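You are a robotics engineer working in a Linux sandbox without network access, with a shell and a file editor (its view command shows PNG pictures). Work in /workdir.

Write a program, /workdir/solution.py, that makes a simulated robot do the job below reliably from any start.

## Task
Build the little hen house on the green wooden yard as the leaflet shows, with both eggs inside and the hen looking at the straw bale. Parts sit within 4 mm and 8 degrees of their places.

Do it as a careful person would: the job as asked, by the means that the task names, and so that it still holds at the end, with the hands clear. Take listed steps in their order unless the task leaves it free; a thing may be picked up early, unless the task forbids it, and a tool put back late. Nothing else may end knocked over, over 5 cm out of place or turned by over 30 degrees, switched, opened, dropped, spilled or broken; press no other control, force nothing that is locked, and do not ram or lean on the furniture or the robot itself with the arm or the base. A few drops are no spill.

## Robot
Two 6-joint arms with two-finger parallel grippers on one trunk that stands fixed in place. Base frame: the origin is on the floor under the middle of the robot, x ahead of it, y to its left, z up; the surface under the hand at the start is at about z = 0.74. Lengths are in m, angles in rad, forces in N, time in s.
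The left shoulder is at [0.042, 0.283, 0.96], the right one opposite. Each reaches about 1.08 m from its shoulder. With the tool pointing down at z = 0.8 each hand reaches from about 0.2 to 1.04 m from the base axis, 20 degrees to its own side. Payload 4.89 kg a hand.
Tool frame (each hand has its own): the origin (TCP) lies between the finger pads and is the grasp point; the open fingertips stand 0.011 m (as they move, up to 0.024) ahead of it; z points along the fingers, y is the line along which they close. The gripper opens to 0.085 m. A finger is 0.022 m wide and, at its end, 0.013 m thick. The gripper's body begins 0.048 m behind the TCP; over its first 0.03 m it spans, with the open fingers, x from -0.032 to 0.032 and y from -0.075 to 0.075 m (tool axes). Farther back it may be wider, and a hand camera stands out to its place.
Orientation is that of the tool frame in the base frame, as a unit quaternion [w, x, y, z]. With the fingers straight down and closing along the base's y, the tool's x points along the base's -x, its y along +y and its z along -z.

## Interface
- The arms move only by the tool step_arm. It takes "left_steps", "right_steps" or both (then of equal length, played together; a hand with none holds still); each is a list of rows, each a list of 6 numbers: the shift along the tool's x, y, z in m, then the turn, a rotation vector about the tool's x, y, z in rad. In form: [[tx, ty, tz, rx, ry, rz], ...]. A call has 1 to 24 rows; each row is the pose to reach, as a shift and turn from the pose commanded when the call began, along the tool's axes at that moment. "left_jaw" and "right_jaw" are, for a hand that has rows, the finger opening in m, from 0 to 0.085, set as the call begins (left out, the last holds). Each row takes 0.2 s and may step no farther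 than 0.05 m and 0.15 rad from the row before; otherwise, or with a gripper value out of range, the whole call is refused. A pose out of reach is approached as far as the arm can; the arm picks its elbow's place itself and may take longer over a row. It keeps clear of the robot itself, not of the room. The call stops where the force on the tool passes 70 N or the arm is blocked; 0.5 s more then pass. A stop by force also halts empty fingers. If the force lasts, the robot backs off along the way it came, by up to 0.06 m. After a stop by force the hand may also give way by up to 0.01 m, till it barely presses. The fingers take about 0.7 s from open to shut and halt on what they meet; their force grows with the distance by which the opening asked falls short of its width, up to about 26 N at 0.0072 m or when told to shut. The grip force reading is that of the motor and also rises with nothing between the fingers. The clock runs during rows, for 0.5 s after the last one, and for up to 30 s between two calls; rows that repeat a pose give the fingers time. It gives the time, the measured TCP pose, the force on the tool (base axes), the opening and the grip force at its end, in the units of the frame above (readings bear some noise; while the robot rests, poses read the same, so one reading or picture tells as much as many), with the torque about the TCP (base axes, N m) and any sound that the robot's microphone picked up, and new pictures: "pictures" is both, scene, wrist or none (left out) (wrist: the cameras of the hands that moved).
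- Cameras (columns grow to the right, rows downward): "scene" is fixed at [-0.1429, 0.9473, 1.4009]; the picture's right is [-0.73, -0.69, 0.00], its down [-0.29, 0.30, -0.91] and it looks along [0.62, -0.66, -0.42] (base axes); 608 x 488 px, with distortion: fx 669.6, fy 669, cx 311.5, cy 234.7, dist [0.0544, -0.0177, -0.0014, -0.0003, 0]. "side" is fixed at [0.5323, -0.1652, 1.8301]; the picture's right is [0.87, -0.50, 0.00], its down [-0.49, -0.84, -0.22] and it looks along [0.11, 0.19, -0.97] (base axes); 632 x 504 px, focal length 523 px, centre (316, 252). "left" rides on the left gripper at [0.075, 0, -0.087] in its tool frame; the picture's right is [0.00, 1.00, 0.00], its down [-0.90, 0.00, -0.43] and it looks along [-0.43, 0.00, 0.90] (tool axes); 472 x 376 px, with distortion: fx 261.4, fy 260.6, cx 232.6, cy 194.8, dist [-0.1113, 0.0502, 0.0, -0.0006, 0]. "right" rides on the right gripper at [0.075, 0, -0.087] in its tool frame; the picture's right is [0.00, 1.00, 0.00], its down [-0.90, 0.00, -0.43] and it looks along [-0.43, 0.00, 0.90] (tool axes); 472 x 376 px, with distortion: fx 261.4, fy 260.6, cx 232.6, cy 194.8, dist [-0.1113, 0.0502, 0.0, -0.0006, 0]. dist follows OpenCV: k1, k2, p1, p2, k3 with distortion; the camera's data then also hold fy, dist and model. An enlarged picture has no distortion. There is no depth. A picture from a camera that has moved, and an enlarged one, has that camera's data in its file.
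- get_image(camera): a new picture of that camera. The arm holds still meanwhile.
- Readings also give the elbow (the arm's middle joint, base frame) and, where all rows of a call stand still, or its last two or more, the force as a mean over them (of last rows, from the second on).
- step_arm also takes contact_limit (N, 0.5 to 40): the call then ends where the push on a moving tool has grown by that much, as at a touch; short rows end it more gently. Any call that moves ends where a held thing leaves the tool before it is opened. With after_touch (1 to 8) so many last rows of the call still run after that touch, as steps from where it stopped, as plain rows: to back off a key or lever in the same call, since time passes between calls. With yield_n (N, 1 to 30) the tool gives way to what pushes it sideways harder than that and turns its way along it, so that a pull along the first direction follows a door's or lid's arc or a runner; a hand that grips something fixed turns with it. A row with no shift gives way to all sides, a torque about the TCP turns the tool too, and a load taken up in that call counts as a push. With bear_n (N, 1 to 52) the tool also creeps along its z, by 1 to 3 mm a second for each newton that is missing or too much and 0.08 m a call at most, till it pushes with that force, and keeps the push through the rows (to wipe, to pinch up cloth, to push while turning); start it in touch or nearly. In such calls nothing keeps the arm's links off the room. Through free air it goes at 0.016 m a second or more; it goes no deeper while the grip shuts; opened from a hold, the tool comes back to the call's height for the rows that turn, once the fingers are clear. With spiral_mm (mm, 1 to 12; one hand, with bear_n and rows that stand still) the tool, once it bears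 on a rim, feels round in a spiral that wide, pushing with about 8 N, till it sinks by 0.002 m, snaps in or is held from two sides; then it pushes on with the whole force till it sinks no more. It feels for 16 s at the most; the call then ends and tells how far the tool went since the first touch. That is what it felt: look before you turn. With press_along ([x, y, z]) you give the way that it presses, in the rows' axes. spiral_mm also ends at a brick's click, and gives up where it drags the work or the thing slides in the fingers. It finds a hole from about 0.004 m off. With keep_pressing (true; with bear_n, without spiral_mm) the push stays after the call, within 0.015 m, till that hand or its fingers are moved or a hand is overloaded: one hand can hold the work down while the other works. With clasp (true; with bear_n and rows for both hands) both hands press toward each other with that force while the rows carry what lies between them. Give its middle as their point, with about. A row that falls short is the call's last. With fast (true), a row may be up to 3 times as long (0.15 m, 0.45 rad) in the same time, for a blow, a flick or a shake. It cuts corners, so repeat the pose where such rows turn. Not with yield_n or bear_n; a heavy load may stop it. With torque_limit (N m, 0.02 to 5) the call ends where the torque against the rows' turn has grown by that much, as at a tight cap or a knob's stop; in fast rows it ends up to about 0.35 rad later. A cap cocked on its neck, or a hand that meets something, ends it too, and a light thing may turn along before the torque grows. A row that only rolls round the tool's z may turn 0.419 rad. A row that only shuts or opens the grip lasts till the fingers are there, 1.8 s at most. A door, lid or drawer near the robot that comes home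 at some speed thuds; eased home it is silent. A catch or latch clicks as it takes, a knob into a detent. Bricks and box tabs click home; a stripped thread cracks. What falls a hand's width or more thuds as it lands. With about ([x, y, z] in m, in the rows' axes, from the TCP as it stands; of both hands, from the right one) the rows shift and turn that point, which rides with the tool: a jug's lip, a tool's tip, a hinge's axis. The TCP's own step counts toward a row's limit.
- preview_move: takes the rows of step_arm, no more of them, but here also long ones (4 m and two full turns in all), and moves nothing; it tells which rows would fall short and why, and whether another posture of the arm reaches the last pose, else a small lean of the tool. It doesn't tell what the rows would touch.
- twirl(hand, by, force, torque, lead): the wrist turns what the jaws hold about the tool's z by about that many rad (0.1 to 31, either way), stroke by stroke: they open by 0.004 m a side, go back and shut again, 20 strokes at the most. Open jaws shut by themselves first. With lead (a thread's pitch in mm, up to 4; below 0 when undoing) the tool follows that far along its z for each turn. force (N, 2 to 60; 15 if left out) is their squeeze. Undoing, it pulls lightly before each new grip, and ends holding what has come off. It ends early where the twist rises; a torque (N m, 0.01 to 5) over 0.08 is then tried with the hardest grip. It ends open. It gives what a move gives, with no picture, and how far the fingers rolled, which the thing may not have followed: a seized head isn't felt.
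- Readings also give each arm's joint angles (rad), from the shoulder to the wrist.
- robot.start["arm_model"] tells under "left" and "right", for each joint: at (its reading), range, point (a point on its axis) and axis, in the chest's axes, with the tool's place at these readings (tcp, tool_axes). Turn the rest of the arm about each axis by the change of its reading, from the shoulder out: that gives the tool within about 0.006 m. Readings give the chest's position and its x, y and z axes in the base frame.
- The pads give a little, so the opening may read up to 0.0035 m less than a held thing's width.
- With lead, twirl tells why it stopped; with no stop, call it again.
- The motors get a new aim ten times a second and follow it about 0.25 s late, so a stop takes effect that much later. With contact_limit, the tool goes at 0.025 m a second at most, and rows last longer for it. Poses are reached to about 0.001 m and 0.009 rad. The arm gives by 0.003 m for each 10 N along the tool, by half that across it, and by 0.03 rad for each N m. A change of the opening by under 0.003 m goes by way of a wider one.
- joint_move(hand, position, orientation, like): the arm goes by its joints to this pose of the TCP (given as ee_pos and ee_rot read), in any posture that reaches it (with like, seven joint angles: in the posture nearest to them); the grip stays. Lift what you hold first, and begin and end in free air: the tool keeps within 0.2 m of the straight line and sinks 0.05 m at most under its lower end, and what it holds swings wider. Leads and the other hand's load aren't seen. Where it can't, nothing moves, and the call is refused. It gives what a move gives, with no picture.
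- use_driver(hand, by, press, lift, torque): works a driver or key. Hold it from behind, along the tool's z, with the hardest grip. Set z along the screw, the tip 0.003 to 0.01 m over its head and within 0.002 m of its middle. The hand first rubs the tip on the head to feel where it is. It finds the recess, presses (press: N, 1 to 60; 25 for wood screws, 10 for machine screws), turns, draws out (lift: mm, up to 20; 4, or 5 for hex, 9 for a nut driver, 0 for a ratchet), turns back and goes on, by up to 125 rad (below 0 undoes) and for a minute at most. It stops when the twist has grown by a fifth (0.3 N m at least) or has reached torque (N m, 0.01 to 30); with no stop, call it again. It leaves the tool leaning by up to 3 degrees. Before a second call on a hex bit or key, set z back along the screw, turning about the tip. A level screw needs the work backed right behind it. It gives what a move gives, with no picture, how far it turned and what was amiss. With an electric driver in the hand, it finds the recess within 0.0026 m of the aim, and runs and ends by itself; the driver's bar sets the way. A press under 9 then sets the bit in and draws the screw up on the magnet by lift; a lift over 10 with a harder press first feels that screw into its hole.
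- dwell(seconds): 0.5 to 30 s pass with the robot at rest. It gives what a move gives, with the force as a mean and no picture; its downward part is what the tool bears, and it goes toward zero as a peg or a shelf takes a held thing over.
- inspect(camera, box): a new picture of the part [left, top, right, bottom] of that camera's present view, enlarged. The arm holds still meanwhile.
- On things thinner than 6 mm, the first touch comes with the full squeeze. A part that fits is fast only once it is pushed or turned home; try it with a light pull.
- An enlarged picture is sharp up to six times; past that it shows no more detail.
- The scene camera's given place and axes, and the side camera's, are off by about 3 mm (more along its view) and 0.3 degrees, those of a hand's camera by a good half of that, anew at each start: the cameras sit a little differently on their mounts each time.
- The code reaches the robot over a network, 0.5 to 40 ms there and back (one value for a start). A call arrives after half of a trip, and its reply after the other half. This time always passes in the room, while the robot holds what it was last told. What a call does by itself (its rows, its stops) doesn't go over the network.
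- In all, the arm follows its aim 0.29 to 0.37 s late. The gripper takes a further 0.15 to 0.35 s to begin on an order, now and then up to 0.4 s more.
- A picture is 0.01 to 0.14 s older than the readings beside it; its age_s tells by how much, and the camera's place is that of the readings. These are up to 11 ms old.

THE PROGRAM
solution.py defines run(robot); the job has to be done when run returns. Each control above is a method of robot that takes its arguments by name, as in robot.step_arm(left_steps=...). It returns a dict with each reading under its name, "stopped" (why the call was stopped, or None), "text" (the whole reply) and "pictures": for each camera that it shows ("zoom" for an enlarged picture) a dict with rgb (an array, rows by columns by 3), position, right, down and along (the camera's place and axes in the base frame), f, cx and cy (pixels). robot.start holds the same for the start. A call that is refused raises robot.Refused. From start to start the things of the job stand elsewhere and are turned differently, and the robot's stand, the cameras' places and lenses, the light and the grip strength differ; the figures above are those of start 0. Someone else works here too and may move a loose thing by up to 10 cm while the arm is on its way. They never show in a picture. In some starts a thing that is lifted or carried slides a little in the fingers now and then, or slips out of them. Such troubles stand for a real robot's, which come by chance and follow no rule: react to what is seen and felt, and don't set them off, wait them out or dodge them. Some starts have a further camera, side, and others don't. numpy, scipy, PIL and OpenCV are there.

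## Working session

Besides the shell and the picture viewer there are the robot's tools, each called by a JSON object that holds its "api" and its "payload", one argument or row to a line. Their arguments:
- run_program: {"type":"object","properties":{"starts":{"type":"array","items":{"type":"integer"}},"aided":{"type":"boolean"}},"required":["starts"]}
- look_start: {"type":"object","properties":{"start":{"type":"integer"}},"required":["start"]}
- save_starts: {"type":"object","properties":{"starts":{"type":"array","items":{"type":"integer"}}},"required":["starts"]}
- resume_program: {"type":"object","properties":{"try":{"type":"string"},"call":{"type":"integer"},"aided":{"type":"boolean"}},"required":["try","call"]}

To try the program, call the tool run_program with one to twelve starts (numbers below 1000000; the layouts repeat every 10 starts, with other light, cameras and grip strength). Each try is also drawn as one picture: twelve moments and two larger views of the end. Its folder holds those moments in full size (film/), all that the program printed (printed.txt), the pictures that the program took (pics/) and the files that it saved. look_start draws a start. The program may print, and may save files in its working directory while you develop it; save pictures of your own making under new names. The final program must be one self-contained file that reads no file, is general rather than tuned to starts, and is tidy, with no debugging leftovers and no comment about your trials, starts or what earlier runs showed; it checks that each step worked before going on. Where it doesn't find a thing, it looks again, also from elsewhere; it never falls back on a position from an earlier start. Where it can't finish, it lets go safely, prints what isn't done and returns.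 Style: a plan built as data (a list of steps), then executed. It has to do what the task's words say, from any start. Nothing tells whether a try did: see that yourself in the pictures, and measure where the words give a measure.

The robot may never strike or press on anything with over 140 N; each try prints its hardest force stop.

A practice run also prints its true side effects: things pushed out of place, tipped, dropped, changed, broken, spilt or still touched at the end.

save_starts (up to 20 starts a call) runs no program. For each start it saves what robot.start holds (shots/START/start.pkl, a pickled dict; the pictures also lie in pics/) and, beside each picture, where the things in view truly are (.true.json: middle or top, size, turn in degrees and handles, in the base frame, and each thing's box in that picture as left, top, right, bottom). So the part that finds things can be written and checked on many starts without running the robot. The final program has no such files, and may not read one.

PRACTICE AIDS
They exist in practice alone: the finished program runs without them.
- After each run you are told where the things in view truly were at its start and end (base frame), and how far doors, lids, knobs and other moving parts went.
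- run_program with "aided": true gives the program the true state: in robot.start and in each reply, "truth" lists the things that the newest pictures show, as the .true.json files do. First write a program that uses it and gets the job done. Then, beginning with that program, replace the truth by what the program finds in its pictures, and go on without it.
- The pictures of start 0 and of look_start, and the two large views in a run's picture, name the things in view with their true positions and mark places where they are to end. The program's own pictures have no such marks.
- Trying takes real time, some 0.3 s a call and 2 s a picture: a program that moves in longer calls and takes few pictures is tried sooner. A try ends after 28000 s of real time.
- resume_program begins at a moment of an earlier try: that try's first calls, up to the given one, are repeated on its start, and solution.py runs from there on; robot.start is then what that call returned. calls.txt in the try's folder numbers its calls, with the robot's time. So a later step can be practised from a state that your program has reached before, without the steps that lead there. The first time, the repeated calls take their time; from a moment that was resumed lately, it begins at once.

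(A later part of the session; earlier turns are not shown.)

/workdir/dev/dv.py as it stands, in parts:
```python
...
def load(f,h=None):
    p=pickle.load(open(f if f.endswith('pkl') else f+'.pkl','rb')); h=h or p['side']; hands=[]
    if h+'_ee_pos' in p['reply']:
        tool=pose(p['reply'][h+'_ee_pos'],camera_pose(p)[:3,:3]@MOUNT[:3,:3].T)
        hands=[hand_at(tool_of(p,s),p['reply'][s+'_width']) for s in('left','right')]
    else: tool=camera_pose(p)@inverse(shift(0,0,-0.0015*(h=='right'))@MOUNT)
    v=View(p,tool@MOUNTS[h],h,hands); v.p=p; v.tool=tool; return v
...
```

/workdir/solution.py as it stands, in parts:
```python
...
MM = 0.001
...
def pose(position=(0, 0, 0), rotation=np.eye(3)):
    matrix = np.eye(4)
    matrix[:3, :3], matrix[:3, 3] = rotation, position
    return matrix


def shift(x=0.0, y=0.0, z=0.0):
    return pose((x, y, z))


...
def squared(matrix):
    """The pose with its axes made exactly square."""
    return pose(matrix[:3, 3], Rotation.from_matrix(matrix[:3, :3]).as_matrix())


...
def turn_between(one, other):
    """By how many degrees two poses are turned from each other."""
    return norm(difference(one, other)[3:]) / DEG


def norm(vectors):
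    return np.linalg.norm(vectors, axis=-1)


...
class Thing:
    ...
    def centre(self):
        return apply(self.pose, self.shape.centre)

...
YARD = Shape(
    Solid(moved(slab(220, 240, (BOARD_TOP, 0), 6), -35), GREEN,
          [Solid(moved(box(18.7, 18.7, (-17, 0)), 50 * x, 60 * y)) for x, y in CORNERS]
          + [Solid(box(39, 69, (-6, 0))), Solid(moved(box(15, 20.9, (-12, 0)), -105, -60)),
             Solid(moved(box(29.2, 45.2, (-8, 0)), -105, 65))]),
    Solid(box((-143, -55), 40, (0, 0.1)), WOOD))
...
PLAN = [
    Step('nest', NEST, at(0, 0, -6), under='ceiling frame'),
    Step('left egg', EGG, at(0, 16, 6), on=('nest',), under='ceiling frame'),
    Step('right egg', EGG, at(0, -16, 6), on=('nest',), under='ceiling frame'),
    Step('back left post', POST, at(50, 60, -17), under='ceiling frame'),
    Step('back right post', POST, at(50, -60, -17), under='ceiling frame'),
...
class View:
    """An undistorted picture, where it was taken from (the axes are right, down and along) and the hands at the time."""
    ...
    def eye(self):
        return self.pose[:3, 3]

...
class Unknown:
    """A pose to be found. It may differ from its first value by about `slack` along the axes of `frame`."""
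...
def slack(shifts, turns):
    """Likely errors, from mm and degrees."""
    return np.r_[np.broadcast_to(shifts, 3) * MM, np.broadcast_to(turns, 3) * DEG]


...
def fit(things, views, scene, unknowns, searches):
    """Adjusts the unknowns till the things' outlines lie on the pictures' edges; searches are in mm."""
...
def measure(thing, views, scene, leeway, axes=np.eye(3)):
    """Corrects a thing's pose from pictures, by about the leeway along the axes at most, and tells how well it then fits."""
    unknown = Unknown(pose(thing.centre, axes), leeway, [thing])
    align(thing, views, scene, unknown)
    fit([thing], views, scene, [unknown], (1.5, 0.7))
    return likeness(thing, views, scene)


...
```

View /workdir/v/end.png

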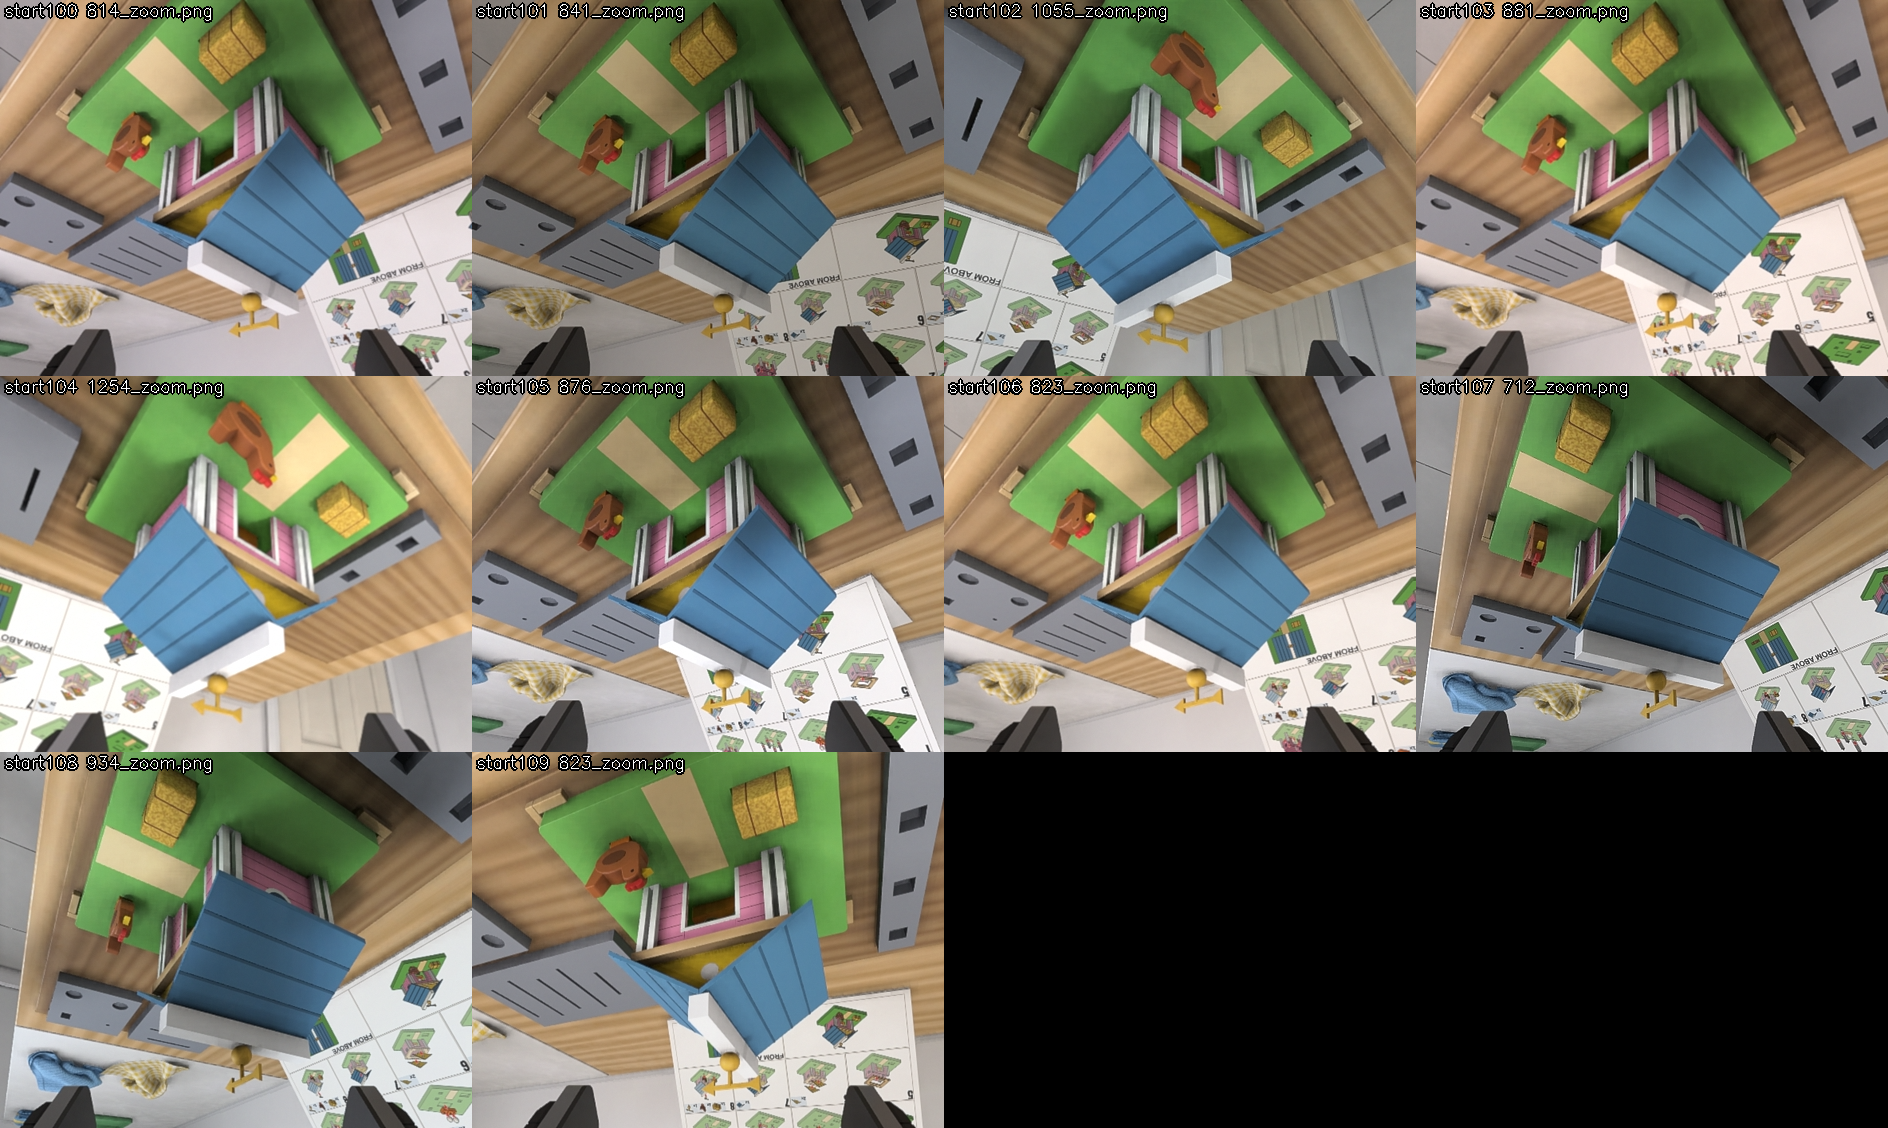

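```bash
cd /workdir; grep -n "^class \|^def " src/30_vision.py; sed -n '/^class View/,/^def /p' src/30_vision.py | head -60; sed -n '/^def measure/,/^def /p;/^def fit/,/^def /p;/^class Unknown/,/^def /p' src/30_vision.py
```

```text
11:def shade_table():
26:def tint_numbers(rgb):
33:class View:
84:def white_balance(views):
90:def views_of(thing, views):
96:def outline(thing, view, scene, count):
129:class Edges:
179:class Unknown:
201:def slack(shifts, turns):
206:def edges_of(things, views, scene, search, count=700):
211:def fit(things, views, scene, unknowns, searches):
233:def align(thing, views, scene, unknown):
247:class Likeness:
257:def likeness(thing, views, scene):
279:def measure(thing, views, scene, leeway, axes=np.eye(3)):
289:def flat_guesses(shape, views, scene, centre, extent, yaws):
331:def distinct(poses, distance, degrees, count, twins=(np.eye(4),)):
344:class Blots:
380:def spread_out(points, count):
389:def colour_spots(part, blots, centre, extent):
411:def resting_turns(part, count):
421:def colour_guesses(part, blots, spot, floor):
447:def rated(things, views, scene, leeway, axes=np.eye(3)):
452:def level_candidates(shape, views, scene, centre, extent, yaws):
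459:def loose_candidates(part, views, scene, centre, extent):
471:def seated_parts(holder, views, scene, stock):
class View:
    """An undistorted picture, where it was taken from (the axes are right, down and along) and the hands at the time."""

    def __init__(self, picture, matrix, camera, hands=(), gains=1.0):
        self.pose, self.camera, self.hands = matrix, camera, list(hands)
        self.f, self.middle = picture['f'], np.array([picture['cx'], picture['cy']]) - 0.5
        self.rgb = np.asarray(picture['rgb'] * (gains / 255), np.float32)
        self.size = np.array(self.rgb.shape[1::-1])
        if picture.get('dist') is not None:
            lens, plain = (np.array([[self.f, 0, self.middle[0]], [0, fy, self.middle[1]], [0, 0, 1]])
                           for fy in (picture['fy'], self.f))
            self.rgb = cv2.undistort(self.rgb, lens, np.array(picture['dist']), None, plain)
        self.rgb = cv2.GaussianBlur(self.rgb, (0, 0), 0.8)

    @property
    def eye(self):
        return self.pose[:3, 3]

    def scale(self, point):
        """Pixels per metre at a point."""
        return self.f / norm(point - self.eye)

    def project(self, points):
        local = (np.asarray(points) - self.eye) @ self.pose[:3, :3]
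        return self.f * local[..., :2] / np.maximum(local[..., 2:], 1e-3) + self.middle

    def rays(self, pixels):
        flat = (np.asarray(pixels) - self.middle) / self.f
        return unit(np.concatenate([flat, np.ones_like(flat[..., :1])], -1)) @ self.pose[:3, :3].T

    def holds(self, pixels, border=0):
        return np.all((pixels >= border) & (pixels <= self.size - 1 - border), axis=-1)

    def sample(self, image, pixels):
        return cv2.remap(image, pixels.astype(np.float32), None, cv2.INTER_LINEAR, borderMode=cv2.BORDER_REPLICATE)

    def lookup(self, image, pixels):
        column, row = np.moveaxis(np.clip(pixels + 0.5, 0, self.size - 1).astype(int), -1, 0)
        return image[row, column]

    def depths(self, things):
        """How far off the given things and the hands are at each pixel."""
        coarse = np.dstack(np.meshgrid(*[np.arange(1.5, length, 4) for length in self.size]))
        depth = cast(things + self.hands, self.eye, self.rays(coarse.reshape(-1, 2)))[0].reshape(coarse.shape[:2])
        return cv2.resize(np.minimum(depth, 9).astype(np.float32), tuple(self.size), interpolation=cv2.INTER_NEAREST)

    def covered(self, things):
        """The pixels on or next to the given things and the hands."""
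        return cv2.dilate((self.depths(things) < 9).astype(np.uint8), np.ones((9, 9))) > 0


def white_balance(views):
class Unknown:
    """A pose to be found. It may differ from its first value by about `slack` along the axes of `frame`."""
    frame: np.ndarray
    slack: np.ndarray
    things: list = ()
    views: list = ()
    twist: np.ndarray = field(default_factory=lambda: np.zeros(6))

    def advance(self, step):
        self.twist = self.twist + step
        change = pose(step[:3], from_rotvec(step[3:]))
        for thing in self.things:
            thing.pose = squared(self.frame @ change @ inverse(self.frame) @ thing.pose)
        for view in self.views:
            view.pose = view.pose @ change

    def motion(self, edges):
        if edges.thing in self.things:
            return edges.motion(self.frame)
        return -edges.motion(edges.view.pose) if edges.view in self.views else None


def slack(shifts, turns):
def fit(things, views, scene, unknowns, searches):
    """Adjusts the unknowns till the things' outlines lie on the pictures' edges; searches are in mm."""
    stiffness = np.concatenate([1 / unknown.slack ** 2 for unknown in unknowns])
    for search in searches:
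        blocks = []
        for edges in edges_of(things, views, scene, 2 * search * MM):
            motions = {k: motion for k, unknown in enumerate(unknowns) if (motion := unknown.motion(edges)) is not None}
            blocks.append((edges, [6 * k + i for k in motions for i in range(6)], np.hstack(list(motions.values()))))
        step, so_far = np.zeros(len(stiffness)), np.concatenate([unknown.twist for unknown in unknowns])
        for spread in search * MM * np.geomspace(1, 0.4, 6):
            normal, right = np.diag(stiffness), -stiffness * so_far
            for edges, columns, motion in blocks:
                width = max(spread * edges.scale, 1.0)
                offset, weight = edges.nearest(motion @ step[columns], width)
                weighted = motion.T * (weight / (1 + len(weight) / 60) / (0.3 + 0.25 * width ** 2))
                normal[np.ix_(columns, columns)] += weighted @ motion
                right[columns] += weighted @ offset
            step = np.linalg.solve(normal, right)
        for k, unknown in enumerate(unknowns):
            unknown.advance(step[6 * k:6 * k + 6])


def align(thing, views, scene, unknown):
def measure(thing, views, scene, leeway, axes=np.eye(3)):
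    """Corrects a thing's pose from pictures, by about the leeway along the axes at most, and tells how well it then fits."""
    unknown = Unknown(pose(thing.centre, axes), leeway, [thing])
    align(thing, views, scene, unknown)
    fit([thing], views, scene, [unknown], (1.5, 0.7))
    return likeness(thing, views, scene)


# ---------------------------------------------------------------- searching pictures

def flat_guesses(shape, views, scene, centre, extent, yaws):
```

```bash
cd /workdir; grep -h -c "slipped" runs/023_start*/printed.txt | paste -sd' '; cat runs/023_start*/printed.txt | sed 's/^[^:]*: //' | sort | uniq -c; for d in runs/023_start*; do cmp $d/solution.py solution.py; done; grep -n "#" solution.py | cut -c1-150
```

```text
0 0 2 2 4 0 0 0 0 0
     10 All parts have been put in.
      1 the back wall didn't go in
      1 the doorway wall has shifted far in the fingers
      3 the doorway wall slipped out of the fingers
      1 the doorway wall was hemmed in
      1 the fingers missed the ceiling frame
      1 the fingers missed the weather vane
      2 the gable slipped out of the fingers
      1 the left wall didn't go in
      1 the place for the ceiling frame has moved
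      1 the plain wall has shifted far in the fingers
      1 the plain wall slipped out of the fingers
      1 the post slipped out of the fingers
      1 the straw bale slipped out of the fingers
      1 the weather vane isn't to be seen
      5 the weather vane was hemmed in
24:# ---------------------------------------------------------------- poses
101:# ---------------------------------------------------------------- shapes
273:# ---------------------------------------------------------------- the kit, in mm
373:# What each holder's slots can take, and how it stands there.
416:# ---------------------------------------------------------------- the leaflet's steps
434:# The yard's frame has its origin on the yard under the middle of the house; the path leads to the front along -x.
458:# ---------------------------------------------------------------- pictures
460:# Typical tints of each colour: (red - green, yellow - blue) as shares of the brightness.
477:PALE_WOOD = 0.183   # the two shares of a tint add up to less than this on the kit's wood, and to more on the table's
549:# ---------------------------------------------------------------- fitting outlines to pictures
742:# ---------------------------------------------------------------- searching pictures
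942:# ---------------------------------------------------------------- the robot
947:SKYLINE = 0.87  # nothing that lies or stands loose on the table is higher than this
948:PADDING = 7     # mm that the bulk of a hand keeps off things, over and above what its fingers keep
949:LINK = 0.07     # no link of an arm reaches farther than this from its skeleton
1166:# ---------------------------------------------------------------- ways through the air
1272:# ---------------------------------------------------------------- grasps
1275:SPREAD = 0.007      # how much wider than a part the fingers stand around it
1276:STANDOFF = 0.06     # from how far back the hand comes in along its fingers
1277:HOVER = 0.02        # how high over the rim of its place a part is held for measuring
1278:ROOMY = 0.006       # more room than this around the hand is no better
1279:CRAMP = 0.018       # divided by the room around the hand, this adds to a grasp's cost
1280:SHOVE = 0.05        # how far a part is pushed, as a rule, to get it into the open
1555:# ---------------------------------------------------------------- knowing where things are
1557:# Places for the left hand's camera as x, y, z, yaw, pitch; the right hand mirrors them.
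1558:# The lookouts are in the base frame, the others in the yard's.
1815:# ---------------------------------------------------------------- building
1817:# How a part may have slid between the pads, in the tool frame.
```

```bash
cd /workdir; cat > dev/end2.py <<'E'
import sys,glob,json
exec(open('/workdir/solution.py').read())
cv2.setNumThreads(1)
C=[(0,0),(.05,.05),(-.05,.1),(-.1,.1),(0,0),(.1,-.05),(-.05,.05),(.1,-.1),(0,-.1),(-.05,.1)]
for d in sorted(glob.glob(f'/workdir/runs/{sys.argv[1]}_start*')):
    n=int(d.split('start')[-1]); c=C[n%10]
    fs=sorted(glob.glob(d+'/pics/*_zoom.png'),key=lambda f:int(f.split('/')[-1].split('_')[0]))[-3:]
    views=[]
    for f in fs:
        j=json.load(open(f[:-3]+'json')); j['rgb']=cv2.imread(f)[...,::-1]
        views.append(View(j,squared(pose(j['position'],np.c_[j['right'],j['down'],j['along']])),'left'))
    yard=Thing(YARD,shift(.725+c[0],.025+c[1],.7737))
    th={s.name:Thing(s.part,yard.pose@s.place) for s in PLAN}; sc=[yard]+list(th.values())
    fit([yard,th['roof']],views,sc,[Unknown(np.eye(4),slack(2,.4),views=[v]) for v in views],(4,2,1,.5))
    out=[]
    for k in ('hen','straw bale'):
        t=th[k]; p0=t.pose.copy(); c0=t.centre.copy()
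        seen=measure(t,views,[o for o in sc if o is not t],slack(5,8))
        out.append(f'{k}: {norm(t.centre-c0)/MM:.1f} mm {turn_between(t.pose,p0):.1f} deg share {seen.share:.2f}')
    print(n,*out,sep=' | ')
E
python3 dev/end2.py 023
```

```text
100 | hen: 0.8 mm 1.2 deg share 0.51 | straw bale: 1.0 mm 0.9 deg share 0.79
101 | hen: 0.4 mm 1.2 deg share 0.53 | straw bale: 0.6 mm 0.5 deg share 0.81
102 | hen: 1.0 mm 1.0 deg share 0.41 | straw bale: 1.1 mm 1.3 deg share 0.76
103 | hen: 0.9 mm 1.6 deg share 0.54 | straw bale: 1.3 mm 0.7 deg share 0.74
104 | hen: 0.3 mm 2.5 deg share 0.40 | straw bale: 0.5 mm 1.1 deg share 0.78
105 | hen: 1.0 mm 1.4 deg share 0.53 | straw bale: 0.9 mm 1.4 deg share 0.70
106 | hen: 0.6 mm 1.2 deg share 0.49 | straw bale: 2.1 mm 3.0 deg share 0.77
107 | hen: 0.6 mm 2.5 deg share 0.48 | straw bale: 0.6 mm 1.1 deg share 0.73
108 | hen: 0.9 mm 2.0 deg share 0.36 | straw bale: 1.3 mm 4.5 deg share 0.75
109 | hen: 0.3 mm 1.6 deg share 0.53 | straw bale: 1.2 mm 1.5 deg share 0.76
```

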